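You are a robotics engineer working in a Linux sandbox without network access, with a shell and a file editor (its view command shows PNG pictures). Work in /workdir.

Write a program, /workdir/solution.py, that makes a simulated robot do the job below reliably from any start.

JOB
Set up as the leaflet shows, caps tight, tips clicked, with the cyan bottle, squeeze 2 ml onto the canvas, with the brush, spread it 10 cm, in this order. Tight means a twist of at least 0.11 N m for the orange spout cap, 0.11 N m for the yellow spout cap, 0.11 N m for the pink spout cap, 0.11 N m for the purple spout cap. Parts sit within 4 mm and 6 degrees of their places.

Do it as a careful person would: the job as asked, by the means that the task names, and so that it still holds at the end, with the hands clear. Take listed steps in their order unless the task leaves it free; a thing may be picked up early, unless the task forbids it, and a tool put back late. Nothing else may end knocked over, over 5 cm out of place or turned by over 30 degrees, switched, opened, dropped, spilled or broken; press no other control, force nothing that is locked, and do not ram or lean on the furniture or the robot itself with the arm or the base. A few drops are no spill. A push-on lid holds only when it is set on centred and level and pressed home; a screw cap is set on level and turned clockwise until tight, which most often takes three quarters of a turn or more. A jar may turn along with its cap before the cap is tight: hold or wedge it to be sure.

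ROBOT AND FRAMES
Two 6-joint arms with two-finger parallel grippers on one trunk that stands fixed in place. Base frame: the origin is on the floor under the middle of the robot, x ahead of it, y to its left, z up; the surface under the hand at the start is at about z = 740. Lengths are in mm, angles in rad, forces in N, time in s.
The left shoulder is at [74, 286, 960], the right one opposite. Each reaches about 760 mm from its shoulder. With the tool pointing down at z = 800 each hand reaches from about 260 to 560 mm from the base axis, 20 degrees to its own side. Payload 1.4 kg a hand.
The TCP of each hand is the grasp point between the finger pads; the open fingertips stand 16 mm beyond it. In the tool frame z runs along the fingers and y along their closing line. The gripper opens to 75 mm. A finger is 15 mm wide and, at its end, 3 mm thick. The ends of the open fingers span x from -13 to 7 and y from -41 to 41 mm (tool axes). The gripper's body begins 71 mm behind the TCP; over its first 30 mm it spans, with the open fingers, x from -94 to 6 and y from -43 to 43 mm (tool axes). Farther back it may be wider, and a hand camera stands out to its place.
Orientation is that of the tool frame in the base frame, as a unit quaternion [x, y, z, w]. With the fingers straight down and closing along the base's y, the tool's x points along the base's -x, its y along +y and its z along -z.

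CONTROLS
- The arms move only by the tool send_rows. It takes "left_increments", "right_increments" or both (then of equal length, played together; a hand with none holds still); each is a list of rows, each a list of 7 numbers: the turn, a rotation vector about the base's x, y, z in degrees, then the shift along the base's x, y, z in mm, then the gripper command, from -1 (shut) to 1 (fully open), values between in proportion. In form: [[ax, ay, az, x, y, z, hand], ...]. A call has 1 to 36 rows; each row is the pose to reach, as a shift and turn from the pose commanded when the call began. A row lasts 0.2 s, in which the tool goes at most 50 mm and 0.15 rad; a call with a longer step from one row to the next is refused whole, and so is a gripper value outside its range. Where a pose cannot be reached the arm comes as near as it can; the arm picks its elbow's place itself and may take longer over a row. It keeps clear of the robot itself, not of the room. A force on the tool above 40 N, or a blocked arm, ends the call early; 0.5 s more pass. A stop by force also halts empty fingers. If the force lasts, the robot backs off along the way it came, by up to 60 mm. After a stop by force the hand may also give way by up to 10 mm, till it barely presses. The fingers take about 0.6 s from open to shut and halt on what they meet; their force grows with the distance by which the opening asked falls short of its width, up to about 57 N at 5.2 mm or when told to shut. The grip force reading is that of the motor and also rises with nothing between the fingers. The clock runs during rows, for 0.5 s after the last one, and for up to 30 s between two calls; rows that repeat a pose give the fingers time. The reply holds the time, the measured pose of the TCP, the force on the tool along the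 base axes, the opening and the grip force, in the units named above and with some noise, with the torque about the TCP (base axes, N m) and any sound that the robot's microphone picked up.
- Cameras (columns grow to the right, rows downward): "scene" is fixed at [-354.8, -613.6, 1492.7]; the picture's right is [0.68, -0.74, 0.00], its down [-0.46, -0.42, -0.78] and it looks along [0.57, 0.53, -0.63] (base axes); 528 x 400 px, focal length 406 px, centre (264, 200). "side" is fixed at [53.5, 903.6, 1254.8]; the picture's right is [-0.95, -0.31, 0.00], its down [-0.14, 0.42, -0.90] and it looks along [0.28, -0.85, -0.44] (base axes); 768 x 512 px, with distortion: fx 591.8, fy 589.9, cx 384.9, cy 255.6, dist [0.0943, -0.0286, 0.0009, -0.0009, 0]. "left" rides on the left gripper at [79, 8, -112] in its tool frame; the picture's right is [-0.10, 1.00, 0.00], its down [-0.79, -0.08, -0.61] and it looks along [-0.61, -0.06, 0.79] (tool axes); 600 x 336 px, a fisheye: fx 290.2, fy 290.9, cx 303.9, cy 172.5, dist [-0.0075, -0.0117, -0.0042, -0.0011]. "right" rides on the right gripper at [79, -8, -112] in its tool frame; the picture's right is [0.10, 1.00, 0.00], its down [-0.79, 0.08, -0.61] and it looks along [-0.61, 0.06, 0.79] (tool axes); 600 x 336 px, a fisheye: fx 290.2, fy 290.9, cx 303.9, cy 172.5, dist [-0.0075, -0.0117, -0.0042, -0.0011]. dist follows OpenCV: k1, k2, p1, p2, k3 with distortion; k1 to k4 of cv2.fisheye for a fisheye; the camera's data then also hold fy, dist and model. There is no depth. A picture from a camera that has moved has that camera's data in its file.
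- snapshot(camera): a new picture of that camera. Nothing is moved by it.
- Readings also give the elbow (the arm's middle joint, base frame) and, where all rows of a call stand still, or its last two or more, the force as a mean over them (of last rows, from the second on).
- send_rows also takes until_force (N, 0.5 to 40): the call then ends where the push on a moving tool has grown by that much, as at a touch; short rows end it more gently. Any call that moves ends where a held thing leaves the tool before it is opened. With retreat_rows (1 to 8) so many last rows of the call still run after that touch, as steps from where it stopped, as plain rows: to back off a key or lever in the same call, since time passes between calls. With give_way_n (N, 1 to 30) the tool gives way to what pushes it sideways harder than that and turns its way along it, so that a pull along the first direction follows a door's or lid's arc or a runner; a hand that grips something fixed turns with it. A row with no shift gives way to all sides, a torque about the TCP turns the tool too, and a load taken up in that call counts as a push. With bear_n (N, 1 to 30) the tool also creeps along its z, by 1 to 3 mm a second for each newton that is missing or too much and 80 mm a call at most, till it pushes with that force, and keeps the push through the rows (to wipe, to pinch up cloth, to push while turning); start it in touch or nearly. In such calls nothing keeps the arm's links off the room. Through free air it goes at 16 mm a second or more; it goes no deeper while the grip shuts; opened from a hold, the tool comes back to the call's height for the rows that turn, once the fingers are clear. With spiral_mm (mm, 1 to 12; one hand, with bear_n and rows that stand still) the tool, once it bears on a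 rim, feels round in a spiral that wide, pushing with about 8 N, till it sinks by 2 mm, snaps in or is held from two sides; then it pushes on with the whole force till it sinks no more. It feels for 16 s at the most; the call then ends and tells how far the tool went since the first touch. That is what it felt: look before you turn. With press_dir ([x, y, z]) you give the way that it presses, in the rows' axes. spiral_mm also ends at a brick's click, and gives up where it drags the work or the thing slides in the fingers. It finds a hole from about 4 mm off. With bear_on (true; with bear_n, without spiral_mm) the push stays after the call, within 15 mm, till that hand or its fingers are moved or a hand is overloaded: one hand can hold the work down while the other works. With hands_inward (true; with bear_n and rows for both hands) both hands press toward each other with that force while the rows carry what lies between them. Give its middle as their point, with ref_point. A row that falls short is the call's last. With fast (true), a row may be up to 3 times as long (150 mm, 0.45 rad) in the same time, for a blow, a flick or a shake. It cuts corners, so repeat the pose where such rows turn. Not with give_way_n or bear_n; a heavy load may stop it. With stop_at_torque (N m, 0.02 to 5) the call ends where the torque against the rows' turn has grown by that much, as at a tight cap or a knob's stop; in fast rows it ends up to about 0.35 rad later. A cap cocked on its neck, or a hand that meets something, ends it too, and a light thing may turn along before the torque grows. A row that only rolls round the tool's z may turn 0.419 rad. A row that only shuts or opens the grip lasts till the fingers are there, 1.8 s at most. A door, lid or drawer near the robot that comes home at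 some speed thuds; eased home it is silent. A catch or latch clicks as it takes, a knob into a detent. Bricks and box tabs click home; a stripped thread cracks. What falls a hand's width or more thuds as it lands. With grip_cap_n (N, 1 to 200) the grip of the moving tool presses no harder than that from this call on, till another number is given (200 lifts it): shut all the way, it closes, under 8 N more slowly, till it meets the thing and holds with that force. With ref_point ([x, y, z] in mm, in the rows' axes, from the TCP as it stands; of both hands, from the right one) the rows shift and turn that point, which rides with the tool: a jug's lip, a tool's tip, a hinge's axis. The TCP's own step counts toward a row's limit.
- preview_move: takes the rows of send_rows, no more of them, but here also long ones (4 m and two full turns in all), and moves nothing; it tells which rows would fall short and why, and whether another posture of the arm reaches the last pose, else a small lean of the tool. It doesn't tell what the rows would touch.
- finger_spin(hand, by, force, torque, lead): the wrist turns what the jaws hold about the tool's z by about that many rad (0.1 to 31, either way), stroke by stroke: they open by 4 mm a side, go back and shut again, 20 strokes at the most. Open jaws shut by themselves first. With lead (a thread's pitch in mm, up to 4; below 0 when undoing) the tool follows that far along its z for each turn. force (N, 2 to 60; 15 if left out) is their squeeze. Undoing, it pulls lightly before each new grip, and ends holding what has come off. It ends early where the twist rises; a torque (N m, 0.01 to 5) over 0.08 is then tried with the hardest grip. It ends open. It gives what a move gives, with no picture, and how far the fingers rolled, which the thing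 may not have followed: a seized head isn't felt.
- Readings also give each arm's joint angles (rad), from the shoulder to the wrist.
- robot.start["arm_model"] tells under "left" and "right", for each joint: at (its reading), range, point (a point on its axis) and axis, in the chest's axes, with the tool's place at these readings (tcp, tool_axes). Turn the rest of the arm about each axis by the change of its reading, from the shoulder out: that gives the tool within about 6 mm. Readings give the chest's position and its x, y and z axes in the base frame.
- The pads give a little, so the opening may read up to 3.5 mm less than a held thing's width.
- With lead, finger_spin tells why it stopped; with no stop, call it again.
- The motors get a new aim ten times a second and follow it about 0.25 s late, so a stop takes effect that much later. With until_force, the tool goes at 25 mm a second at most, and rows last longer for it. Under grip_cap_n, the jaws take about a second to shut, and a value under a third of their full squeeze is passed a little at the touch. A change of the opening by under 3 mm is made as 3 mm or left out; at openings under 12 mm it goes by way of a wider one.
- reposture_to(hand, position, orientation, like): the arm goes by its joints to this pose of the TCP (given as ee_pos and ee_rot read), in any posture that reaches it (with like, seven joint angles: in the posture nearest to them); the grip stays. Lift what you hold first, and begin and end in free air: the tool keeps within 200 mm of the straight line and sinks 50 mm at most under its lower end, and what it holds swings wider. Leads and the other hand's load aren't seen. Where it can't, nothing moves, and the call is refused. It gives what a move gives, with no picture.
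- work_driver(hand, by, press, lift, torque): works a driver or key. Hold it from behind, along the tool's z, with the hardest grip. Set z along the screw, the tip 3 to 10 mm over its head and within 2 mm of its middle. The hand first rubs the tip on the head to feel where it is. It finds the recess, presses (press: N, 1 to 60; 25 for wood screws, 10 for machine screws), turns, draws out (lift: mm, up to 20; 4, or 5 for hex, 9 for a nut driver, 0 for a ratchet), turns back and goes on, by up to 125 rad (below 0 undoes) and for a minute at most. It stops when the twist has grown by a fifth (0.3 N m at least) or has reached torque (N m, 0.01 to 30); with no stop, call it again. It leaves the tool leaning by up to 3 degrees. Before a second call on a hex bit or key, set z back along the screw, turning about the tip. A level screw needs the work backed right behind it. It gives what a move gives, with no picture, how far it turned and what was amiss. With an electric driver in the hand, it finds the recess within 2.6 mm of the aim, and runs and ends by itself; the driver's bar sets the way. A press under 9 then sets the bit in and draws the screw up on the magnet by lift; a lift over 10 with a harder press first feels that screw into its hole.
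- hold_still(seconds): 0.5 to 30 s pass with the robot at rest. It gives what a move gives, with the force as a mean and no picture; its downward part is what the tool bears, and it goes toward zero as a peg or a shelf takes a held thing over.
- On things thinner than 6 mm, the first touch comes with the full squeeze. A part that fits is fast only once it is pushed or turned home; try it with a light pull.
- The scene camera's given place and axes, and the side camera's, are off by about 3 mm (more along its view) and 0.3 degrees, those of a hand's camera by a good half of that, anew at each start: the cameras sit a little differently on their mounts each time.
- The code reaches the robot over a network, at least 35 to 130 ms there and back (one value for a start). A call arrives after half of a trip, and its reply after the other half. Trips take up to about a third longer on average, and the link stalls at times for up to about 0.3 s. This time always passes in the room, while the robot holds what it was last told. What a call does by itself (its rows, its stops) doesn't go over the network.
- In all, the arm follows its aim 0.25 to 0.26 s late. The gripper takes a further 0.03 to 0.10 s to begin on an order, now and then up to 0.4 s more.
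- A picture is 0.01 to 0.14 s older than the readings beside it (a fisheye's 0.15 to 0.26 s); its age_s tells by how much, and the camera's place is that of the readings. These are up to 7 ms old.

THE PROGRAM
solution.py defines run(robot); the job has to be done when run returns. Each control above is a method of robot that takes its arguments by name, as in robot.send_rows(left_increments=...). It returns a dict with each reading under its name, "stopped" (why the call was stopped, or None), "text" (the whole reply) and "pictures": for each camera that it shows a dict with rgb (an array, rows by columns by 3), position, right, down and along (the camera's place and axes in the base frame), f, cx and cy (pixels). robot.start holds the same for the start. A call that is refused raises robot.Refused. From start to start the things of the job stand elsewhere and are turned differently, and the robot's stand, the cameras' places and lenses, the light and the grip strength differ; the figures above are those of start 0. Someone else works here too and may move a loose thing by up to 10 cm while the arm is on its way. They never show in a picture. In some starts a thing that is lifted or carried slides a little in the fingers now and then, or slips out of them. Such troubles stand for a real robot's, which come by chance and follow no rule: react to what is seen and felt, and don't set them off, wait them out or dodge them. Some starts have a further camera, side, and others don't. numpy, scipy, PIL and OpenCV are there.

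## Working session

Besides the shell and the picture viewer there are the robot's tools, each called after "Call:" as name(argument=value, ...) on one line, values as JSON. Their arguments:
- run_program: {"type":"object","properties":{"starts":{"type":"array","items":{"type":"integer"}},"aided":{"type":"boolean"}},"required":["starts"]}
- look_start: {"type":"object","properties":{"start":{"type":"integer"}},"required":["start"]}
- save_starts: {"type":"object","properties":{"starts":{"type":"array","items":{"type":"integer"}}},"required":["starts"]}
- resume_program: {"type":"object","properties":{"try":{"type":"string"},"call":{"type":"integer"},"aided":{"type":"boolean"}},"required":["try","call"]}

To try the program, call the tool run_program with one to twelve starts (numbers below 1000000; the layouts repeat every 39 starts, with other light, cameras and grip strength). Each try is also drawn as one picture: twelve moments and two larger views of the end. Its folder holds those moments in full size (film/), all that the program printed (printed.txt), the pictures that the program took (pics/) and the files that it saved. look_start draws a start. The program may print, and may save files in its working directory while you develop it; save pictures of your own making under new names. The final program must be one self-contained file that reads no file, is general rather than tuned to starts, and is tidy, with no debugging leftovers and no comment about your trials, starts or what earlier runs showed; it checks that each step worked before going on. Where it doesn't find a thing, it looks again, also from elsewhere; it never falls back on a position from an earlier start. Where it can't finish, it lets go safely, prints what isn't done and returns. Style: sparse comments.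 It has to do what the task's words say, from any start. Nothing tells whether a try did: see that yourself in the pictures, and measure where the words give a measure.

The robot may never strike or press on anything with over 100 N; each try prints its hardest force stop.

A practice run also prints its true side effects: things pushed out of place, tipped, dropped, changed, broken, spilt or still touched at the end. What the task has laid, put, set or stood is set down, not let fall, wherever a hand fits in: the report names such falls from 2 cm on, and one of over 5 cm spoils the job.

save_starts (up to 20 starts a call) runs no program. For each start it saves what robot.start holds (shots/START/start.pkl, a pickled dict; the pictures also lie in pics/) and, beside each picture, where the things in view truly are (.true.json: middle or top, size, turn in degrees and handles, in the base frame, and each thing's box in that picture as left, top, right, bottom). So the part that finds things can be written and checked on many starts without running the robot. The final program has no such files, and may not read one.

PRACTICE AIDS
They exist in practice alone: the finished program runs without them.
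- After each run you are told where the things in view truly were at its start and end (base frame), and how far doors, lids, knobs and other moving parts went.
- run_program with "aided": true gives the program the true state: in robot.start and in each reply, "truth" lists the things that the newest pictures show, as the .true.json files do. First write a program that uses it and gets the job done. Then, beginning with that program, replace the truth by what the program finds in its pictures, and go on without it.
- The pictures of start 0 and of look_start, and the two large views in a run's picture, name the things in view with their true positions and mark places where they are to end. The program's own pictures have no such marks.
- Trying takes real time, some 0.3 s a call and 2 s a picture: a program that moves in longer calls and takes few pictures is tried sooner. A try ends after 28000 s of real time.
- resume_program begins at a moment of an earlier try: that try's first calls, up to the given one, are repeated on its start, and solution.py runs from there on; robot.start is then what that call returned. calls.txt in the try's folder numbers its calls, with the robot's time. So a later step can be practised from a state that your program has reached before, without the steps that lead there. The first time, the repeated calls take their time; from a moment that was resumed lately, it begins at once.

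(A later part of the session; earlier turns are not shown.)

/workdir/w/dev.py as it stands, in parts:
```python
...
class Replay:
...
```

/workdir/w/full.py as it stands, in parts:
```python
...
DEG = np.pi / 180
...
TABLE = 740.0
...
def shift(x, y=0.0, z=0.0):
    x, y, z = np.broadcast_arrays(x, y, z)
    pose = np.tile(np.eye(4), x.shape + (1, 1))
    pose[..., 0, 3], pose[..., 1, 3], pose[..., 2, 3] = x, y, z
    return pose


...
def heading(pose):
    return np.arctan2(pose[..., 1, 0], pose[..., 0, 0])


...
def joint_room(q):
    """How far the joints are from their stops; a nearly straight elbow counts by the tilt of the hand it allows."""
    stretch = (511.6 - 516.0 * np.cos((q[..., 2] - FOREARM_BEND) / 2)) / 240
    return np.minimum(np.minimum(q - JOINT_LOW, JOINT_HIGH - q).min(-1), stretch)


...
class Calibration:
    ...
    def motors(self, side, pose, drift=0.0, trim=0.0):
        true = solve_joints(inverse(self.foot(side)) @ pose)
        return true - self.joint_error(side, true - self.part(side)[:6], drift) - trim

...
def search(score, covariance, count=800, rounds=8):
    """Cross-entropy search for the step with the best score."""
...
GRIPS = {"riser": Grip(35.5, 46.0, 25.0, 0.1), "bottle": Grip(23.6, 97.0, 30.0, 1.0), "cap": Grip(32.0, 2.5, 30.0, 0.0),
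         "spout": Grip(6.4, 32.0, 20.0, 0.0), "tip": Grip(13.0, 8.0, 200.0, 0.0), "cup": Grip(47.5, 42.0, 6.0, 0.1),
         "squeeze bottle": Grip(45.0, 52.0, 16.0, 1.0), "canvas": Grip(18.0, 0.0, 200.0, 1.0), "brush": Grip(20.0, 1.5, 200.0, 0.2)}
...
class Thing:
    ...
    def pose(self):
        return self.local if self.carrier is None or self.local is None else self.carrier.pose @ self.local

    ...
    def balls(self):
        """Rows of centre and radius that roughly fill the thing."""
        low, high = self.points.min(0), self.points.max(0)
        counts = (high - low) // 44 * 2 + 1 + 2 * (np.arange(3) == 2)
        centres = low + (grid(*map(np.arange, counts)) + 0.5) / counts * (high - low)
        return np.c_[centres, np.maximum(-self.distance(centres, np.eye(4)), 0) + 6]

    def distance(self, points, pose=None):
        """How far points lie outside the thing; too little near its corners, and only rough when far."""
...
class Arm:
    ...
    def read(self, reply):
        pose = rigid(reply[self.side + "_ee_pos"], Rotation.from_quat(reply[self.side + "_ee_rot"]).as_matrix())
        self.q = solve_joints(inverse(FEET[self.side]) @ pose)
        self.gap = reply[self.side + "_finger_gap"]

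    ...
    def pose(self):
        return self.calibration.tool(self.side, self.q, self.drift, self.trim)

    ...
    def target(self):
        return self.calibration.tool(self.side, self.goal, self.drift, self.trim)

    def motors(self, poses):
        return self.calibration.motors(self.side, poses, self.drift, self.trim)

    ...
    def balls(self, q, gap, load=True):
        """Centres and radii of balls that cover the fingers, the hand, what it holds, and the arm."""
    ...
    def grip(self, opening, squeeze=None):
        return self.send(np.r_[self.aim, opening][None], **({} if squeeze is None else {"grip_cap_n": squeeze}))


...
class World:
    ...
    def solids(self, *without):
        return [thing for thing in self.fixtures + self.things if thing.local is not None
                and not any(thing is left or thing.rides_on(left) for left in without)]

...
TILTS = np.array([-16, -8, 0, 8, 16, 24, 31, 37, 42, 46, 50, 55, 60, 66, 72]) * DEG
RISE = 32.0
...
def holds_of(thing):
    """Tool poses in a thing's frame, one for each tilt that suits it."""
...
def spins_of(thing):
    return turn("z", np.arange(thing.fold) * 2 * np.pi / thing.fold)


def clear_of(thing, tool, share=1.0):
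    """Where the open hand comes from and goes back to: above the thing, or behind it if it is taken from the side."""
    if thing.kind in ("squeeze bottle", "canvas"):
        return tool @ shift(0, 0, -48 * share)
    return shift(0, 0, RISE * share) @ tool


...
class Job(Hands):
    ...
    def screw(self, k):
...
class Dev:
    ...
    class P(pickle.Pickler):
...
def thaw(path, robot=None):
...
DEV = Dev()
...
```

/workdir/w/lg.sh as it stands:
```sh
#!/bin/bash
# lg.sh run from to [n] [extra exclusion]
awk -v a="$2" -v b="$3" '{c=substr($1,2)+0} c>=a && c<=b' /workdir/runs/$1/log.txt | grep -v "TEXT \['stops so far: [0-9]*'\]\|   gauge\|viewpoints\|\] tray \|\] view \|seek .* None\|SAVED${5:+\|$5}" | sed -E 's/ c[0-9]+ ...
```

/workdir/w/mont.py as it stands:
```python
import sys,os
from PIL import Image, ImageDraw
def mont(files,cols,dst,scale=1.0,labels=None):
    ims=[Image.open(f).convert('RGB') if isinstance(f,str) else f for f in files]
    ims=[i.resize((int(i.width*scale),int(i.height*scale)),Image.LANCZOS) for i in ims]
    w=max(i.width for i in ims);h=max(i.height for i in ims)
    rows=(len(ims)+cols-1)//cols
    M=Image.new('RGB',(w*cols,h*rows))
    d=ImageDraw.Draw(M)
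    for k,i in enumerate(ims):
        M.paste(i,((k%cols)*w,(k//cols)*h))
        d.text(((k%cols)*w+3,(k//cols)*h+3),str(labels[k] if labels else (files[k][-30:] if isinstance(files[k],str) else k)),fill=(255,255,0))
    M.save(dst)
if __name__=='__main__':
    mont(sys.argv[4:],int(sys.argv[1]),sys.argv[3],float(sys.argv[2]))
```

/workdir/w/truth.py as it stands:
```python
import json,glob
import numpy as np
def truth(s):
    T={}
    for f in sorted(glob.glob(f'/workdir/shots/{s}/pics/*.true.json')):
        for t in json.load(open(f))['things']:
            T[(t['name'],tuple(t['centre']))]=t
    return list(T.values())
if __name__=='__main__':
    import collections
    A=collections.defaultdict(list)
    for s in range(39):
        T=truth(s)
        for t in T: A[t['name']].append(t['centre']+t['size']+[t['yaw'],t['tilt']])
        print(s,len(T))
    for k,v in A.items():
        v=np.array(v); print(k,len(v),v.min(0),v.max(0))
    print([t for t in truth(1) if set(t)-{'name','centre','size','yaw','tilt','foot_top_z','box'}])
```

```bash
cd /workdir/w; ./lg.sh 036_start56 425 482 90 "slid\|plan orange tip inf\|find "
```

```text
[425 t1142] sent r miss [1.1 0.9 6.2] gap 44.00 gf 0.00 
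[427 t1142] PLACED purple cap 0.90 133.00 [-0.31 -0.22 -1.19] 0.51 
[427 t1142] sweep right 55.00 330.00 410.00
[428 t1146] sent l miss [-3.3 2.1 0.4] gap 9.20 gf 0.00 
[429 t1150] sent r miss [ 1.3 0.2 -1.3] gap 44.00 gf 0.00 
[431 t1154] sent r miss [ 2. -0.2 -0.1] gap 44.00 gf 0.00 
[431 t1154] settle [ 2.01 -0.17 -0.14 0.35 -3.35 -0.47]
[432 t1154] cap height 102.67
[433 t1162] sent r miss [-0.9 -1.9 -3.6] gap 44.80 gf 0.10 {'grip_cap_n': 200} 
[434 t1169] sent r miss [-0.2 -0.9 -3.3] gap 44.80 gf 0.00 {'grip_cap_n': 200} 
[435 t1176] sent r miss [-1.1 -1. -2.6] gap 44.80 gf 0.00 {'grip_cap_n': 200} 
[436 t1184] sent r miss [-0.3 -0.2 -3.2] gap 44.50 gf 0.10 {'grip_cap_n': 200} 
[437 t1191] sent r miss [-0.2 -0.6 -3.6] gap 44.50 gf 0.10 {'grip_cap_n': 200} 
[438 t1198] sent r miss [-0.3 -2. -4.4] gap 44.50 gf 0.00 {'grip_cap_n': 200} 
[439 t1206] sent r miss [-0.3 -0.6 -3.1] gap 44.50 gf 0.00 {'grip_cap_n': 200} 
[440 t1213] sent r miss [-0.7 -0.5 -3.4] gap 44.50 gf 0.00 {'grip_cap_n': 200} 
[441 t1221] sent r miss [-0.4 0.2 -2.7] gap 44.50 gf 0.10 {'grip_cap_n': 200} 
[442 t1228] sent r miss [-0.7 -0.5 -3.8] gap 44.50 gf 0.10 {'grip_cap_n': 200} 
[443 t1228] cap height 96.59
[444 t1230] sent r miss [-0.6 -0.1 3.7] gap 44.50 gf 0.00 
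[444 t1230] give 10.19
[445 t1236] sent r miss [-0.9 0.2 -2.7] gap 45.00 gf 0.10 {'grip_cap_n': 200} 
[446 t1242] sent r miss [-0.2 -2. -1.8] gap 44.50 gf 0.20 {'grip_cap_n': 200} 
[447 t1249] sent r miss [ 0.2 -1.6 -2.2] gap 44.80 gf 0.00 {'grip_cap_n': 200} 
[448 t1249] cap height 97.29
[449 t1251] sent r miss [ 1. -0.9 9.1] gap 44.80 gf 0.10 
[449 t1251] STEP orange tip
[450 t1254] sent r miss [-18. -23.1 4.8] gap 9.20 gf 0.10 stopped in row 12 (right hand): the held thing left the tool; the commanded pose is now the measured one
[451 t1257] sent r miss [-0.2 -0.4 -1.5] gap 13.20 gf 0.00 
[451 t1257] TROUBLE Failed the arm was stopped on its way
[452 t1260] sent l miss [0.8 0.1 0. ] gap 9.20 gf 0.00 
[453 t1263] sent r miss [1. 0.3 2.2] gap 13.20 gf 0.00 
[454 t1264] sent r miss [-1.3 -0.5 1.7] gap 10.20 gf 0.00 
[455 t1264] refit orange tip 0.00 34.00 [0. 0. 0. 0. 0. 0.] [4. 4.]
[455 t1264] seek orange tip (0.69, array([ 748.81, -251.4 , 739.99]))
[455 t1264] refit orange tip 0.80 31.00 [-0.01 0. -0. -0. -0. -0. ] [0.89 0.61]
[455 t1264] plan orange tip 13.83 right [ 384.72 -125.01] 55.00
[456 t1268] sent r miss [-2.2 -0.5 -6.7] gap 27.20 gf 0.00 
[457 t1268] refit orange tip 0.49 41.00 [-0.02 -0.77 0.03 -0. 0. 0. ] [1.24 0.74]
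[458 t1272] sent r miss [-1.4 -0.7 -1.5] gap 27.20 gf 0.00 
[458 t1272] settle [-1.43 -0.74 -1.48 2.7 7.78 3.38]
[459 t1274] sent r miss [ 1.2 -0.6 1.7] gap 27.20 gf 0.00 
[459 t1274] at grasp [ 1.25 -0.62 1.74] [ 748.79 -252.16 740.02]
[460 t1275] sent r miss [-3.5 -0.7 -5.3] gap 0.00 gf 41.50 {'grip_cap_n': 200.0} stopped in row 1 (right hand): the force on the tool passed its limit at 40 N (the readin
[460 t1275] TEXT ['stops so far: 1, the hardest at 40 N', 'stopped in row 1 (right hand): the force on the tool passed its limit at 40 N (the readings are from after the 
[461 t1278] sent r miss [1.6 0.4 2. ] gap 4.00 gf 0.00 
[461 t1278] TEXT ['stops so far: 1, the hardest at 40 N']
[462 t1279] sent r miss [-0. -0.2 -0.1] gap 27.00 gf 0.00 
[462 t1279] TEXT ['stops so far: 1, the hardest at 40 N']
[463 t1280] sent r miss [ 1.2 -1.9 8.3] gap 27.00 gf 0.10 
[463 t1280] TEXT ['stops so far: 1, the hardest at 40 N']
[463 t1280] TROUBLE Failed the fingers missed the orange tip
[464 t1283] sent l miss [0.1 0.3 0.2] gap 9.20 gf 0.00 
[464 t1283] TEXT ['stops so far: 1, the hardest at 40 N']
[465 t1286] sent r miss [ 0.6 1.1 -6.2] gap 27.00 gf 0.10 
[465 t1286] TEXT ['stops so far: 1, the hardest at 40 N']
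[466 t1289] sent r miss [-1.4 1.2 3.2] gap 10.00 gf 0.00 
[466 t1289] TEXT ['stops so far: 1, the hardest at 40 N']
[467 t1289] seek orange tip (0.86, array([ 744.24, -283.66, 746.39]))
[468 t1292] sent r miss [ 0.2 -1. -4.2] gap 10.00 gf 0.00 
[468 t1292] TEXT ['stops so far: 1, the hardest at 40 N']
[470 t1296] sent r miss [-1.4 -0.4 4.3] gap 10.00 gf 0.10 
[470 t1296] TEXT ['stops so far: 1, the hardest at 40 N']
[471 t1296] seek orange tip (0.91, array([ 744.84, -284.23, 746.35]))
[471 t1296] set aside orange tip inf None None
[471 t1296] TROUBLE Failed the orange tip cannot be reached
[472 t1301] sent l miss [ 0.3 -0.5 0.1] gap 9.20 gf 0.20 
[472 t1301] TEXT ['stops so far: 1, the hardest at 40 N']
[473 t1304] sent r miss [ 1.2 -0.4 -3.7] gap 10.00 gf 0.10 
[473 t1304] TEXT ['stops so far: 1, the hardest at 40 N']
[474 t1306] sent r miss [-0.8 1.6 4.3] gap 10.00 gf 0.00 
[474 t1306] TEXT ['stops so far: 1, the hardest at 40 N']
[475 t1306] refit orange tip 1.00 32.00 [-0.28 -0.17 0.01 0. 0. 0.32] [1.08 0.88]
[475 t1306] set aside orange tip inf None None
[475 t1306] TROUBLE Failed the orange tip cannot be reached
[476 t1312] sent l miss [-0.1 -0.2 -0.4] gap 9.20 gf 0.00 
[476 t1312] TEXT ['stops so far: 1, the hardest at 40 N']
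[477 t1314] sent r miss [ 2. -2.9 -4.8] gap 10.00 gf 0.00 
[477 t1314] TEXT ['stops so far: 1, the hardest at 40 N']
[478 t1314] refit orange tip 0.99 32.00 [-0.01 -1.89 0. 0. 0. 0.51] [1.36 1.33]
[478 t1314] set aside orange tip inf None None
[478 t1314] TROUBLE Failed the orange tip cannot be reached
[479 t1320] sent l miss [-0.2 -0.3 0.1] gap 9.20 gf 0.10 
[479 t1320] TEXT ['stops so far: 1, the hardest at 40 N']
[480 t1322] sent r miss [ 1.2 -0. 1.3] gap 10.00 gf 0.00 
[480 t1322] TEXT ['stops so far: 1, the hardest at 40 N']
[480 t1322] GAVE UP orange tip the orange tip cannot be reached
[480 t1322] STEP yellow tip
[481 t1324] sent r miss [-1.5 -0.2 5.9] gap 10.00 gf 0.00 
[481 t1324] TEXT ['stops so far: 1, the hardest at 40 N']
```

```bash
cd /workdir/w; ./lg.sh 036_start64 275 304 60 "slid\|find "; echo ...;  ./lg.sh 036_start64 350 366 40 "slid\|find "; grep -n "pink cap" ../runs/036_start64/log.txt | head -12 | cut -c1-170
```

```text
[275 t609] sent l miss [-0.1 -0.3 -0.9] gap 44.10 gf 0.00 
[275 t609] settle [-0.1 -0.36 -0.88 -2.66 -0.06 0.11]
[276 t609] cap height 102.62
[277 t617] sent l miss [-1. 0.2 -4.6] gap 44.70 gf 0.10 {'grip_cap_n': 200} 
[278 t624] sent l miss [-1. -0.9 -3.9] gap 44.70 gf 0.00 {'grip_cap_n': 200} 
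[279 t632] sent l miss [-0.1 -0.7 -4.5] gap 45.50 gf 0.00 {'grip_cap_n': 200} 
[280 t640] sent l miss [-0.8 -0.5 -4. ] gap 44.70 gf 0.10 {'grip_cap_n': 200} 
[281 t648] sent l miss [-0.1 -0.8 -3.6] gap 44.70 gf 0.10 {'grip_cap_n': 200} 
[282 t656] sent l miss [-0.7 -0.2 -3.7] gap 44.70 gf 0.00 {'grip_cap_n': 200} 
[283 t663] sent l miss [-0.7 0. -4.4] gap 44.40 gf 0.20 {'grip_cap_n': 200} 
[284 t671] sent l miss [-0.3 0. -4.1] gap 44.70 gf 0.10 {'grip_cap_n': 200} 
[285 t679] sent l miss [-1.1 -1. -4. ] gap 44.70 gf 0.10 {'grip_cap_n': 200} 
[286 t679] cap height 96.71
[287 t681] sent l miss [ 2. -0.6 4.3] gap 44.70 gf 0.10 
[287 t681] give 9.50
[288 t687] sent l miss [-0.3 -0.4 -4.4] gap 44.70 gf 0.10 {'grip_cap_n': 200} 
[289 t693] sent l miss [-0.2 -0.6 -2.8] gap 44.70 gf 0.00 {'grip_cap_n': 200} 
[290 t700] sent l miss [-1.8 -0.1 -5.9] gap 44.70 gf 0.10 {'grip_cap_n': 200} 
[291 t700] cap height 96.64
[292 t701] sent l miss [ 0.6 -1.1 6.3] gap 44.70 gf 0.10 
[292 t701] STEP yellow cap
[292 t701] plan yellow cap 27.97 right [368.57 -86.45] 46.00
[293 t707] sent l miss [-0.9 -1.3 -0.8] gap 44.70 gf 0.10 
[294 t714] sent r miss [ -6.9 -5.1 -31.2] gap 46.10 gf 0.00 
[295 t714] refit yellow cap 0.97 94.00 [ 0.02 0.49 -0.03 -0. -0. -0. ] [0.85 0.81]
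[295 t714] refit cyan bottle 0.05 47.00 [0. 0. 0. 0. 0. 0.] [4. 4.]
[295 t714] refit pink tip 0.00 26.00 [0. 0. 0. 0. 0. 0.] [4. 4.]
[295 t714] seek cyan bottle (0.46, array([ 582.54, -298.16, 740.02]))
[296 t718] sent r miss [-20.1 -11.8 -57.7] gap 46.10 gf 0.10 
[296 t718] settle [-20.07 -11.83 -57.72 -59.39 84.61 -36.84]
[296 t718] TROUBLE Failed something is in the hand's way
[297 t720] sent l miss [ 1. 0.9 -0.4] gap 44.70 gf 0.00 
[298 t721] sent r miss [-20.1 -11.8 -57.4] gap 58.00 gf 0.00 
[299 t724] sent r miss [-0.6 0.9 -1.5] gap 58.00 gf 0.10 
[300 t727] sent r miss [0.4 0.1 0.3] gap 58.00 gf 0.00 
[301 t730] sent r miss [ 0.9 -1.4 3.1] gap 10.10 gf 0.00 
[302 t730] refit cyan bottle 0.07 40.00 [0. 0. 0. 0. 0. 0.] [4. 4.]
[302 t730] seek cyan bottle (0.88, array([ 579.9 , -267.68, 740.05]))
[302 t730] seek pink tip (0.84, array([ 647.97, -430.19, 740.01]))
[303 t730] refit pink tip 0.98 31.00 [ 0.01 -0. 0. -0. 0. -0. ] [1.51 1.46]
[303 t730] plan yellow cap 20.63 right [368.57 -86.45] 37.00
[304 t736] sent r miss [-0.2 -2.4 -4.3] gap 46.10 gf 0.00 
...
[350 t859] sent l miss [-1.4 -2. -2.9] gap 44.70 gf 0.00 {'grip_cap_n': 200} 
[351 t865] sent l miss [-1. -0.4 -4.4] gap 44.70 gf 0.00 {'grip_cap_n': 200} 
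[352 t872] sent l miss [-1.1 -0.2 -4.1] gap 45.50 gf 0.00 {'grip_cap_n': 200} 
[353 t878] sent l miss [-1. -0. -4.5] gap 44.70 gf 0.00 {'grip_cap_n': 200} 
[354 t884] sent l miss [-1.8 -1. -3.5] gap 44.70 gf 0.10 {'grip_cap_n': 200} 
[355 t891] sent l miss [-2.5 -1.5 -5.4] gap 44.70 gf 0.10 {'grip_cap_n': 200} 
[356 t897] sent l miss [-1.1 -0.3 -4.1] gap 44.70 gf 0.00 {'grip_cap_n': 200} 
[357 t904] sent l miss [-0.8 -1.3 -2.7] gap 44.70 gf 0.00 {'grip_cap_n': 200} 
[358 t904] cap height 97.20
[359 t905] sent l miss [1.4 1.2 5.7] gap 44.70 gf 0.10 
[359 t905] give 9.74
[360 t911] sent l miss [-1.2 -0.2 -3.9] gap 44.90 gf 0.00 {'grip_cap_n': 200} 
[361 t917] sent l miss [-1.5 -0.5 -3.4] gap 45.50 gf 0.00 {'grip_cap_n': 200} 
[362 t924] sent l miss [-1.7 -0.1 -4.4] gap 44.40 gf 0.00 {'grip_cap_n': 200} 
[363 t924] cap height 97.02
[364 t926] sent l miss [-1.1 -0.4 -0.4] gap 44.40 gf 0.20 
[364 t926] STEP pink cap
[364 t926] plan pink cap inf None direct None
[364 t926] plan pink cap inf None direct None
[364 t926] plan pink cap inf None direct None
[364 t926] plan pink cap inf None direct None
[364 t926] plan pink cap inf None direct None
[364 t926] set aside pink cap inf None None
[364 t926] TROUBLE Failed the pink cap cannot be reached
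[365 t932] sent l miss [ 2.1 -0.3 4.3] gap 44.40 gf 0.10 
[366 t935] sent r miss [ 1.5 1.3 -1.7] gap 10.10 gf 0.10 
[366 t935] plan pink cap inf None direct None
[366 t935] plan pink cap inf None direct None
[366 t935] plan pink cap inf None direct None
[366 t935] plan pink cap inf None direct None
[366 t935] plan pink cap inf None direct None
[366 t935] set aside pink cap inf None None
[366 t935] TROUBLE Failed the pink cap cannot be reached
57:[26 t49 c43] seek pink cap (0.72, array([ 778.45, -432.7 ,  739.96]))
77:[26 t49 c47] pink cap (array([ 778.45, -432.7 ,  739.96]), np.float64(7.890985507695353e-06))
880:[364 t926 c93] STEP pink cap
881:[364 t926 c93] plan pink cap inf None direct None
882:[364 t926 c94] plan pink cap inf None direct None
883:[364 t926 c95] plan pink cap inf None direct None
884:[364 t926 c95] plan pink cap inf None direct None
885:[364 t926 c96] plan pink cap inf None direct None
886:[364 t926 c97] set aside pink cap inf None None
887:[364 t926 c97] TROUBLE Failed the pink cap cannot be reached
890:[366 t935 c97] plan pink cap inf None direct None
891:[366 t935 c98] plan pink cap inf None direct None
```

```bash
cd /workdir/w; sed -n 66,86p ../runs/036_start64/log.txt | cut -c1-150; python - <<'E'
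from truth import truth
for t in truth(25): print(t['name'],t['centre'])
E
ls -d ../runs/*_start25 ../runs/*_start64; grep -h "plan pink cap\|set aside\|pink cap (" ../runs/*_start25/log.txt | cut -c1-150
```

```text
[26 t49 c47] riser (array([389.26, 337.48, 739.98]), np.float64(11.197835874500802))
[26 t49 c47] riser (array([462.72, 372.84, 739.96]), np.float64(-1.6792493625534897))
[26 t49 c47] riser (array([441.72, 451.6 , 739.91]), np.float64(84.85156858051803))
[26 t49 c47] cyan bottle (array([ 590.67, -269.09,  740.05]), np.float64(-4.511233722465384e-06))
[26 t49 c47] orange bottle (array([ 657.68, -513.52,  739.97]), np.float64(2.9153944916608256e-05))
[26 t49 c47] yellow bottle (array([ 505.11, -247.  ,  739.96]), np.float64(2.9994159349132794e-05))
[26 t49 c47] pink bottle (array([ 451.12, -368.49,  739.94]), np.float64(5.320565943329589e-05))
[26 t49 c47] purple bottle (array([ 396.04, -217.12,  739.94]), np.float64(3.808545106262321e-05))
[26 t49 c47] drip cup (array([ 529.98, -364.08,  740.  ]), np.float64(-2.1967109555485928e-05))
[26 t49 c47] orange cap (array([ 455.92, -443.09,  739.97]), np.float64(4.0244688934925394e-05))
[26 t49 c47] yellow cap (array([ 666.79, -225.69,  739.92]), np.float64(5.90343343763732e-06))
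[26 t49 c47] pink cap (array([ 778.45, -432.7 ,  739.96]), np.float64(7.890985507695353e-06))
[26 t49 c47] purple cap (array([ 354.57, -396.1 ,  740.07]), np.float64(-1.1230809332534163e-05))
[26 t49 c47] orange tip (array([ 359.55, -127.49,  739.97]), np.float64(-1.0276211779973391e-06))
[26 t49 c47] yellow tip (array([ 395.87, -145.73,  740.08]), np.float64(5.78235262147859e-06))
[26 t49 c47] pink tip (array([ 647.25, -428.19,  740.  ]), np.float64(-1.5340923409524354e-06))
[26 t49 c47] purple tip (array([ 394.68, -291.02,  739.99]), np.float64(8.622297267486644e-06))
[26 t49 c47] left [ 0.41  0.23  0.7   2.77  0.31  1.    0.    0.04  0.    0.25  0.67  0.    0.11  0.02 -0.    0.    0.03  0.    3.34  0.05 -1.8  -0.25
[26 t49 c47] right [ 0.21  0.2   0.6   0.39  0.53  0.42  0.    0.04  0.    0.24  0.74  0.    0.11  0.02  0.   -0.    0.03  0.   -4.22  0.31 -2.55  0.0
[26 t49 c48] SAVED survey call 26
[26 t49 c48] STEP riser 1
stool riser [485.0, 303.0, 770.0]
stool riser [456.0, 448.0, 770.0]
stool riser [476.0, 369.0, 770.0]
stool riser [402.0, 334.0, 770.0]
canvas [610.0, 335.0, 799.0]
short orange bottle [664.0, -519.0, 795.0]
short yellow bottle [513.0, -251.0, 795.0]
short pink bottle [458.0, -373.0, 795.0]
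short purple bottle [405.0, -221.0, 795.0]
small drip cup [537.0, -369.0, 770.0]
orange spout cap [463.0, -447.0, 760.0]
orange spout tip [369.0, -131.0, 749.0]
yellow spout cap [675.0, -231.0, 760.0]
yellow spout tip [405.0, -149.0, 749.0]
pink spout cap [786.0, -439.0, 760.0]
pink spout tip [655.0, -434.0, 749.0]
../runs/025_start25
../runs/027_start25
../runs/028_start25
../runs/029_start25
../runs/036_start64
[26 t49 c38] seek pink cap (0.69, array([ 779.11, -432.62,  739.95]))
[26 t49 c44] pink cap (array([ 779.11, -432.62,  739.95]), np.float64(2.5429796007184234e-06))
[420 t996 c111] plan pink cap inf None direct None
[422 t1000 c112] plan pink cap inf None direct None
[422 t1000 c113] plan pink cap inf None direct None
[422 t1000 c114] plan pink cap inf None direct None
[422 t1000 c114] plan pink cap inf None direct None
[26 t49 c39] seek pink cap (0.7, array([ 779.49, -433.53,  739.98]))
[26 t49 c45] pink cap (array([ 779.49, -433.53,  739.98]), np.float64(5.435551497745946e-06))
[26 t49 c45] set aside pink cap 30.88 right 66.00
[32 t92 c46] set aside pink cap 27.68 right 66.00
[26 t49 c47] seek pink cap (0.7, array([ 778.51, -431.85,  739.97]))
[26 t49 c54] pink cap (array([ 778.51, -431.85,  739.97]), np.float64(6.269003853616072e-06))
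[358 t918 c103] plan pink cap inf None direct None
[358 t918 c104] plan pink cap inf None direct None
[358 t918 c104] plan pink cap inf None direct None
[358 t918 c105] plan pink cap inf None direct None
[358 t918 c105] plan pink cap inf None direct None
[358 t918 c106] set aside pink cap 28.16 right 66.00
[368 t951 c107] measured pink cap (np.float64(1.0), np.float64(84.0)) [ 434.18 -234.85  769.6 ] lean 0.50 | TRUE [444.0, -238.0, 790.0] yaw -127.0 til
[374 t964 c108] plan pink cap 4.55 left direct 50.00
[385 t991 c109] measured pink cap (np.float64(0.8838938388738546), np.float64(111.0)) [648.36   3.46 893.4 ] lean 0.73 | TRUE [658.0, -2.0, 914.0] yaw
[388 t995 c110] measured pink cap (np.float64(0.8146786879649205), np.float64(113.0)) [648.61   6.36 872.27] lean 0.09 | TRUE [659.0, 0.0, 893.0] yaw 
```

View /workdir/runs/036_start64/film.png

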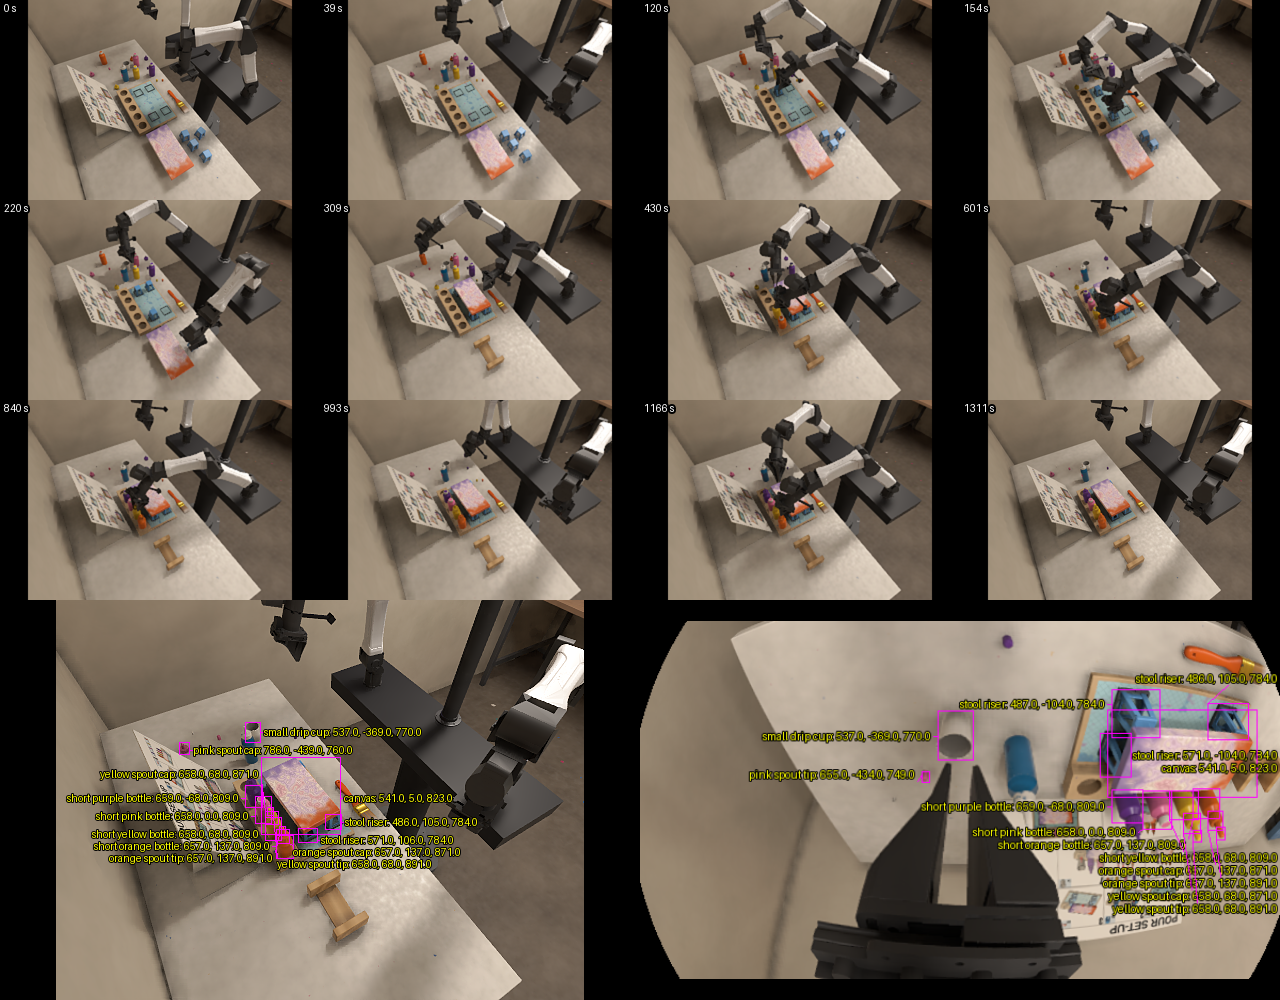

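```bash
cd /workdir/w; cat > t95.py <<'E'
from dev import *
import traceback
run='036_start64'
os.makedirs('/tmp/rp',exist_ok=True); os.chdir('/tmp/rp')
R=Replay(run); w=thaw(f'/workdir/runs/{run}/state_yellow_cap.pkl',R); R.i=1+DEV.calls
a=w.arms[1]; C=w.cyan.pose.copy()
print('cyan',C[:3,3],[ (p.points.min(0),p.points.max(0)) for p in w.cyan.pieces])
pl=a.play
def play(path,*x,**k):
    path=np.array(path)
    c,r=a.balls(path,46); d=w.cyan.distance(c,C)-r
    print('path min per row',d.min(1).round(0),'ball',d.argmin(1))
    try: return pl(path,*x,**k)
    finally:
        c,r=a.balls(a.q[None],46); d=(w.cyan.distance(c,C)-r)[0]; i=np.argsort(d)[:4]
        print('actual',a.pose[:3,3],'target',a.target[:3,3],'q',a.q,'goal',a.goal,i,d[i],c[0,i],r[i])
a.play=play
try: w.screw(1)
except Failed as e: print(e)
E
python t95.py 2>&1 | tail -24 | sed 's/np.float64//g'; ls ../runs/036_start64/pics | grep png | awk -F_ '$1>=300 && $1<=325' | tr '\n' ' '
```

```text
cyan [ 579.9  -267.68  740.05] [(array([-21.5, -21.5,   0. ]), array([21.5, 21.5, 84. ])), (array([-22., -22.,  84.]), array([22., 22., 95.])), (array([-22., -22.,  95.]), array([ 22.,  22., 111.])), (array([-16., -16., 111.]), array([ 16.,  16., 128.])), (array([ -4.5,  -4.5, 128. ]), array([  4.5,   4.5, 158. ]))]
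Traceback (most recent call last):
  File "/workdir/w/t95.py", line 18, in <module>
    try: w.screw(1)
         ~~~~~~~^^^
  File "/workdir/w/full.py", line 2125, in screw
    self.look(arm)
    ~~~~~~~~~^^^^^
  File "/workdir/w/full.py", line 1141, in look
    picture = self.robot.snapshot(camera=arm.side)["pictures"][arm.side]
              ~~~~~~~~~~~~~~~~~~~^^^^^^^^^^^^^^^^^
  File "/workdir/w/dev.py", line 90, in call
    n,k,r=self.R[self.i]; self.i+=1; assert n==name,(n,name,self.i)
                                            ^^^^^^^
AssertionError: ('send_rows', 'snapshot', 367)
300_right.png 301_left.png 303_right.png 304_left.png 309_right.png 310_left.png 314_left.png 316_left.png 
```

```bash
cd /workdir/w; sed -i 's/state_yellow_cap/state_orange_cap/' t95.py; python t95.py 2>&1 | tail -24 | sed 's/np.float64//g'; ls ../runs/036_start64/pics | grep png | awk -F_ '$1>=316 && $1<=345' | tr '\n' ' '
```

```text
cyan [ 590.67 -269.09  740.05] [(array([-21.5, -21.5,   0. ]), array([21.5, 21.5, 84. ])), (array([-22., -22.,  84.]), array([22., 22., 95.])), (array([-22., -22.,  95.]), array([ 22.,  22., 111.])), (array([-16., -16., 111.]), array([ 16.,  16., 128.])), (array([ -4.5,  -4.5, 128. ]), array([  4.5,   4.5, 158. ]))]
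path min per row [259. 279. 308. 337. 350. 332. 313. 293. 273. 253. 233. 213. 193. 173. 155. 137. 121. 107.  95.  82.  69.  53.  28.  22.  17.  12.   8.   3.] ball [ 2  2  2  2  2  2  2  2  2  2  0  0  0  0  0  0  0  0  0  0  1  1  5  5 15 19 19 19]
actual [ 667.75 -215.62  821.49] target [ 660.81 -220.74  790.25] q [ 0.24  1.18  0.75  0.61 -0.62  0.76] goal [ 0.24  1.22  0.78  0.58 -0.63  0.76] [19 23 29 25] [14.29 17.79 21.36 22.09] [[ 619.67 -225.67  859.27]
 [ 611.55 -219.49  868.84]
 [ 624.09 -218.82  911.21]
 [ 638.08 -238.95  903.92]] [16. 16. 23. 18.]
path min per row [2. 7. 5. 5. 5. 5. 5. 5. 5. 5. 5. 5. 5. 5.] ball [19 19 21 21 21 21 21 21 21 21 21 21 21 21]
actual [ 681.03 -209.47  821.81] target [ 660.93 -221.26  764.06] q [ 0.24  1.19  0.75  0.54 -0.58  0.75] goal [ 0.25  1.26  0.8   0.52 -0.63  0.76] [23 19 26 21] [24.93 25.8  29.15 29.34] [[ 622.28 -214.27  866.1 ]
 [ 631.02 -219.87  856.71]
 [ 617.07 -199.96  885.52]
 [ 645.25 -229.9   878.94]] [16. 16. 23. 16.]
something is in the hand's way
316_left.png 328_left.png 333_left.png 337_right.png 345_right.png 
```

```bash
cd /workdir/w; cat >> t95.py <<'E'
for q in ([0.24,1.18,0.75,0.61,-0.62,0.76],a.q):
    c,r=a.balls(np.array(q)[None],46); L=[]
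    for t in w.solids()+w.room:
        d=(t.distance(c)-r)[0]; L.append((round(float(d.min()),1),t.name,int(d.argmin()),c[0,d.argmin()].round()))
    for l in sorted(L,key=lambda l:l[0])[:5]: print(l)
print(len(r),c[0,-12:].round())
E
python t95.py 2>&1 | tail -24 | sed 's/np.float64//g'; python mont.py 2 1 /tmp/m.png ../runs/036_start64/pics/{337,345}_right.png; ls ../runs/036_start64/film
```

```text
 [ 645.25 -229.9   878.94]] [16. 16. 23. 16.]
something is in the hand's way
(1.7, 'canvas', 40, array([ 556., -137.,  840.]))
(17.5, 'riser', 40, array([ 556., -137.,  840.]))
(27.0, 'yellow cap', 1, array([ 659., -243.,  807.]))
(41.1, 'cyan bottle', 19, array([ 619., -228.,  859.]))
(45.2, 'leaflet', 18, array([ 665., -173.,  861.]))
(-4.9, 'canvas', 40, array([ 566., -130.,  838.]))
(12.4, 'riser', 40, array([ 566., -130.,  838.]))
(25.0, 'yellow cap', 1, array([ 673., -232.,  807.]))
(39.3, 'leaflet', 31, array([ 664., -174.,  914.]))
(43.6, 'tray', 0, array([ 703., -193.,  812.]))
51 [[ 583. -137.  856.]
 [ 566. -130.  838.]
 [ 598. -162.  965.]
 [ 625. -156.  987.]
 [ 555. -173. 1025.]
 [ 330. -230. 1104.]
 [ 384. -216. 1082.]
 [ 438. -202. 1061.]
 [ 493. -189. 1040.]
 [ 200. -263. 1012.]
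 [ 254. -249. 1036.]
 [ 311. -235. 1060.]]
00_0s.png
01_39s.png
02_120s.png
03_154s.png
04_220s.png
05_309s.png
06_430s.png
07_601s.png
08_840s.png
09_993s.png
10_1166s.png
11_1311s.png
```

View /tmp/m.png

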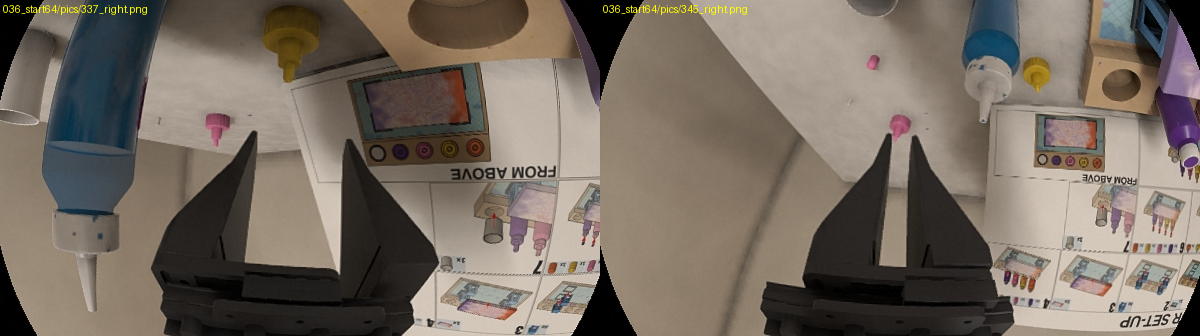

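```bash
cd /workdir/w; cat > t96.py <<'E'
import glob,re
rows=[]
for f in sorted(glob.glob('/workdir/runs/0[23]*/log.txt')):
    if int(f.split('/')[3][:3])<27: continue
    L=open(f).read().splitlines(); P=[]
    for i,l in enumerate(L):
        m=re.search(r'\] (plan|set aside) (.*?) ([\d.]+) (left|right) (.*)',l)
        if m: P.append((i,m))
    for (i,m),(j,_) in zip(P,P[1:]+[(len(L),None)]):
        tr=[l.split('] ',1)[1][:70] for l in L[i:j] if 'TROUBLE' in l or 'stopped in' in l and 0]
        rows.append((float(m[3]),f.split('/')[3],m[2],m[4],m[5],tr))
import numpy as np
c=np.array([r[0] for r in rows]); t=np.array([len(r[5])>0 for r in rows])
for a,b in ((0,3),(3,6),(6,10),(10,15),(15,20),(20,25),(25,99)): k=(c>=a)&(c<b); print(a,b,k.sum(),t[k].sum())
for r in sorted(rows,key=lambda r:-r[0])[:45]: print(*r)
E
python t96.py | cut -c1-190
cat > t97.py <<'E'
from dev import *
run='036_start64'
os.makedirs('/tmp/rp',exist_ok=True); os.chdir('/tmp/rp')
R=Replay(run); w=thaw(f'/workdir/runs/{run}/state_yellow_cap.pkl',R)
t=w.caps[2]; a=w.arms[1]; print(t.pose[:3,3],t.fold,w.room[1].pose[:3,3],heading(w.room[1].pose)/DEG)
for g in 'cap','spout':
    t.grip=GRIPS[g]; H=holds_of(t); tools=t.pose@spins_of(t)@H[:,None]
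    way=np.array([tools,clear_of(t,tools,.7),shift(0,0,RISE)@tools]); q=a.motors(way); room=joint_room(q).min(0)
    for i,j in zip(*np.nonzero(room>-0.01)):
        c,r=a.balls(q[:,i,j],t.grip.width+14); L=sorted([(round(float((o.distance(c)-r).min()),1),o.name) for o in w.solids(t)+w.room])[:2]
        print(g,round(TILTS[i]/DEG),j*10,room[i,j].round(3),L,((c[...,2]-r-TABLE)[...,8:]).min().round(1))
E
python t97.py | tail -40
```

```text
0 3 530 51
3 6 110 9
6 10 118 9
10 15 27 5
15 20 1 0
20 25 2 0
25 99 6 4
41.73 028_start3 pink cap right 55.00 []
30.88 028_start25 pink cap right 66.00 ['TROUBLE the fingers missed the pink cap']
28.16 029_start25 pink cap right 66.00 []
27.97 036_start64 yellow cap right [368.57 -86.45] 46.00 ["TROUBLE Failed something is in the hand's way"]
27.68 028_start25 pink cap right 66.00 ['TROUBLE the pink cap cannot be brought to its place']
25.24 029_start25 yellow cap right [369.48 -86.34] 46.00 ["TROUBLE something is in the hand's way"]
24.85 029_start25 yellow cap right [369.44 -87.22] 37.00 []
20.63 036_start64 yellow cap right [368.57 -86.45] 37.00 []
16.71 029_start3 pink cap right direct 55.00 []
13.83 036_start56 orange tip right [ 384.72 -125.01] 55.00 ['TROUBLE Failed the fingers missed the orange tip', 'TROUBLE Failed the orange tip cannot be reached', 'TROUBLE Failed the orange 
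12.87 035_start41 pink cap right [ 433.59 -142.35] 50.00 []
12.75 036_start56 pink cap right direct 55.00 []
12.57 029_start17 orange cap right [ 384.1  -124.84] 50.00 []
12.5 036_start57 yellow tip right direct 37.00 []
12.49 029_start17 yellow tip right [ 383.82 -125.05] 42.00 []
12.44 035_start42 pink cap right direct 55.00 []
12.4 029_start28 pink tip right direct 55.00 []
12.38 036_start56 orange cap right [ 385.4  -124.32] 50.00 []
11.5 036_start63 pink tip right [ 374.3  -134.37] 46.00 []
11.42 036_start56 yellow tip right [ 384.69 -125.06] 42.00 []
11.39 029_start17 pink cap right direct 50.00 []
11.07 028_start0 drip cup left [231.6  -62.43] 0.00 ['TROUBLE the drip cup has been moved']
11.03 035_start49 yellow tip right [ 370.91 -116.56] 50.00 []
10.89 035_start44 orange tip right [ 406.15 -161.21] 37.00 []
10.76 034_start47 orange cap right [368.98 -81.02] 50.00 []
10.74 029_start17 orange tip right [ 383.78 -125.14] 37.00 []
10.71 036_start63 pink cap right [ 433.94 -194.44] 31.00 []
10.62 028_start0 drip cup left [322.13 207.37] 46.00 ['TROUBLE the drip cup has been moved', 'TROUBLE the drip cup cannot be reached', 'TROUBLE the drip cup cannot be reached', 'TROUBLE the 
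10.4 035_start44 pink cap right [ 376.64 -220.92] 31.00 []
10.38 029_start17 yellow cap right [ 383.97 -124.99] 16.00 []
10.31 034_start48 orange cap right [331.   148.28] 46.00 []
10.27 029_start13 cyan bottle left [283.77 -58.76] 66.00 []
10.22 028_start0 cyan bottle left [322.42 207.56] 42.00 ['TROUBLE the cyan bottle slipped from the fingers']
10.22 028_start0 cyan bottle left [322.5  207.43] 42.00 ['TROUBLE the cyan bottle slipped from the fingers']
10.21 036_start56 yellow cap right [ 385.42 -124.47] 16.00 []
10.17 034_start47 pink cap right [ 369.87 -260.22] 31.00 []
9.99 036_start62 orange cap right [368.67 160.57] 31.00 []
9.99 036_start65 yellow cap right [ 363.88 -135.  ] 42.00 []
9.95 035_start40 yellow tip right [ 393.65 -190.54] 42.00 []
9.91 029_start26 yellow cap right [273.06 -45.99] 42.00 ['TROUBLE the yellow cap slipped from the fingers']
9.91 029_start28 yellow tip right [333.7  -84.84] 42.00 []
9.84 029_start28 yellow bottle right [364.38 -55.06] 55.00 []
9.83 035_start44 yellow tip right [ 376.59 -220.58] 24.00 []
9.76 029_start28 yellow tip right [ 393.61 -145.68] 42.00 []
9.76 029_start3 orange cap right [331.   165.98] 37.00 []
[ 778.45 -432.7   739.96] 36 [728.67 -77.91 740.  ] 2.4419718028610737
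cap 66 0 0.005 [(-11.4, 'pink tip'), (53.6, 'drip cup')] -29.2
cap 66 340 0.007 [(18.4, 'pink tip'), (40.3, 'cyan bottle')] -29.2
cap 66 350 0.018 [(-2.7, 'pink tip'), (48.8, 'drip cup')] -29.2
cap 72 0 0.045 [(-12.5, 'pink tip'), (30.4, 'drip cup')] -44.9
cap 72 10 0.008 [(7.5, 'pink tip'), (43.9, 'drip cup')] -44.9
cap 72 330 0.012 [(15.0, 'cyan bottle'), (25.5, 'pink tip')] -44.9
cap 72 340 0.047 [(17.0, 'pink tip'), (25.0, 'drip cup')] -44.9
cap 72 350 0.059 [(-3.6, 'pink tip'), (24.3, 'drip cup')] -44.9
spout 66 0 0.017 [(-4.3, 'pink tip'), (72.8, 'leaflet')] 0.3
spout 66 340 0.019 [(18.4, 'pink tip'), (43.7, 'cyan bottle')] 0.3
spout 66 350 0.03 [(-2.5, 'pink tip'), (62.4, 'leaflet')] 0.3
spout 72 0 0.063 [(-6.4, 'pink tip'), (58.3, 'drip cup')] -15.4
spout 72 10 0.025 [(9.5, 'pink tip'), (69.0, 'drip cup')] -15.4
spout 72 330 0.029 [(15.1, 'cyan bottle'), (34.4, 'leaflet')] -15.4
spout 72 340 0.065 [(17.0, 'pink tip'), (36.4, 'cyan bottle')] -15.4
spout 72 350 0.077 [(-2.8, 'pink tip'), (53.7, 'drip cup')] -15.4
```

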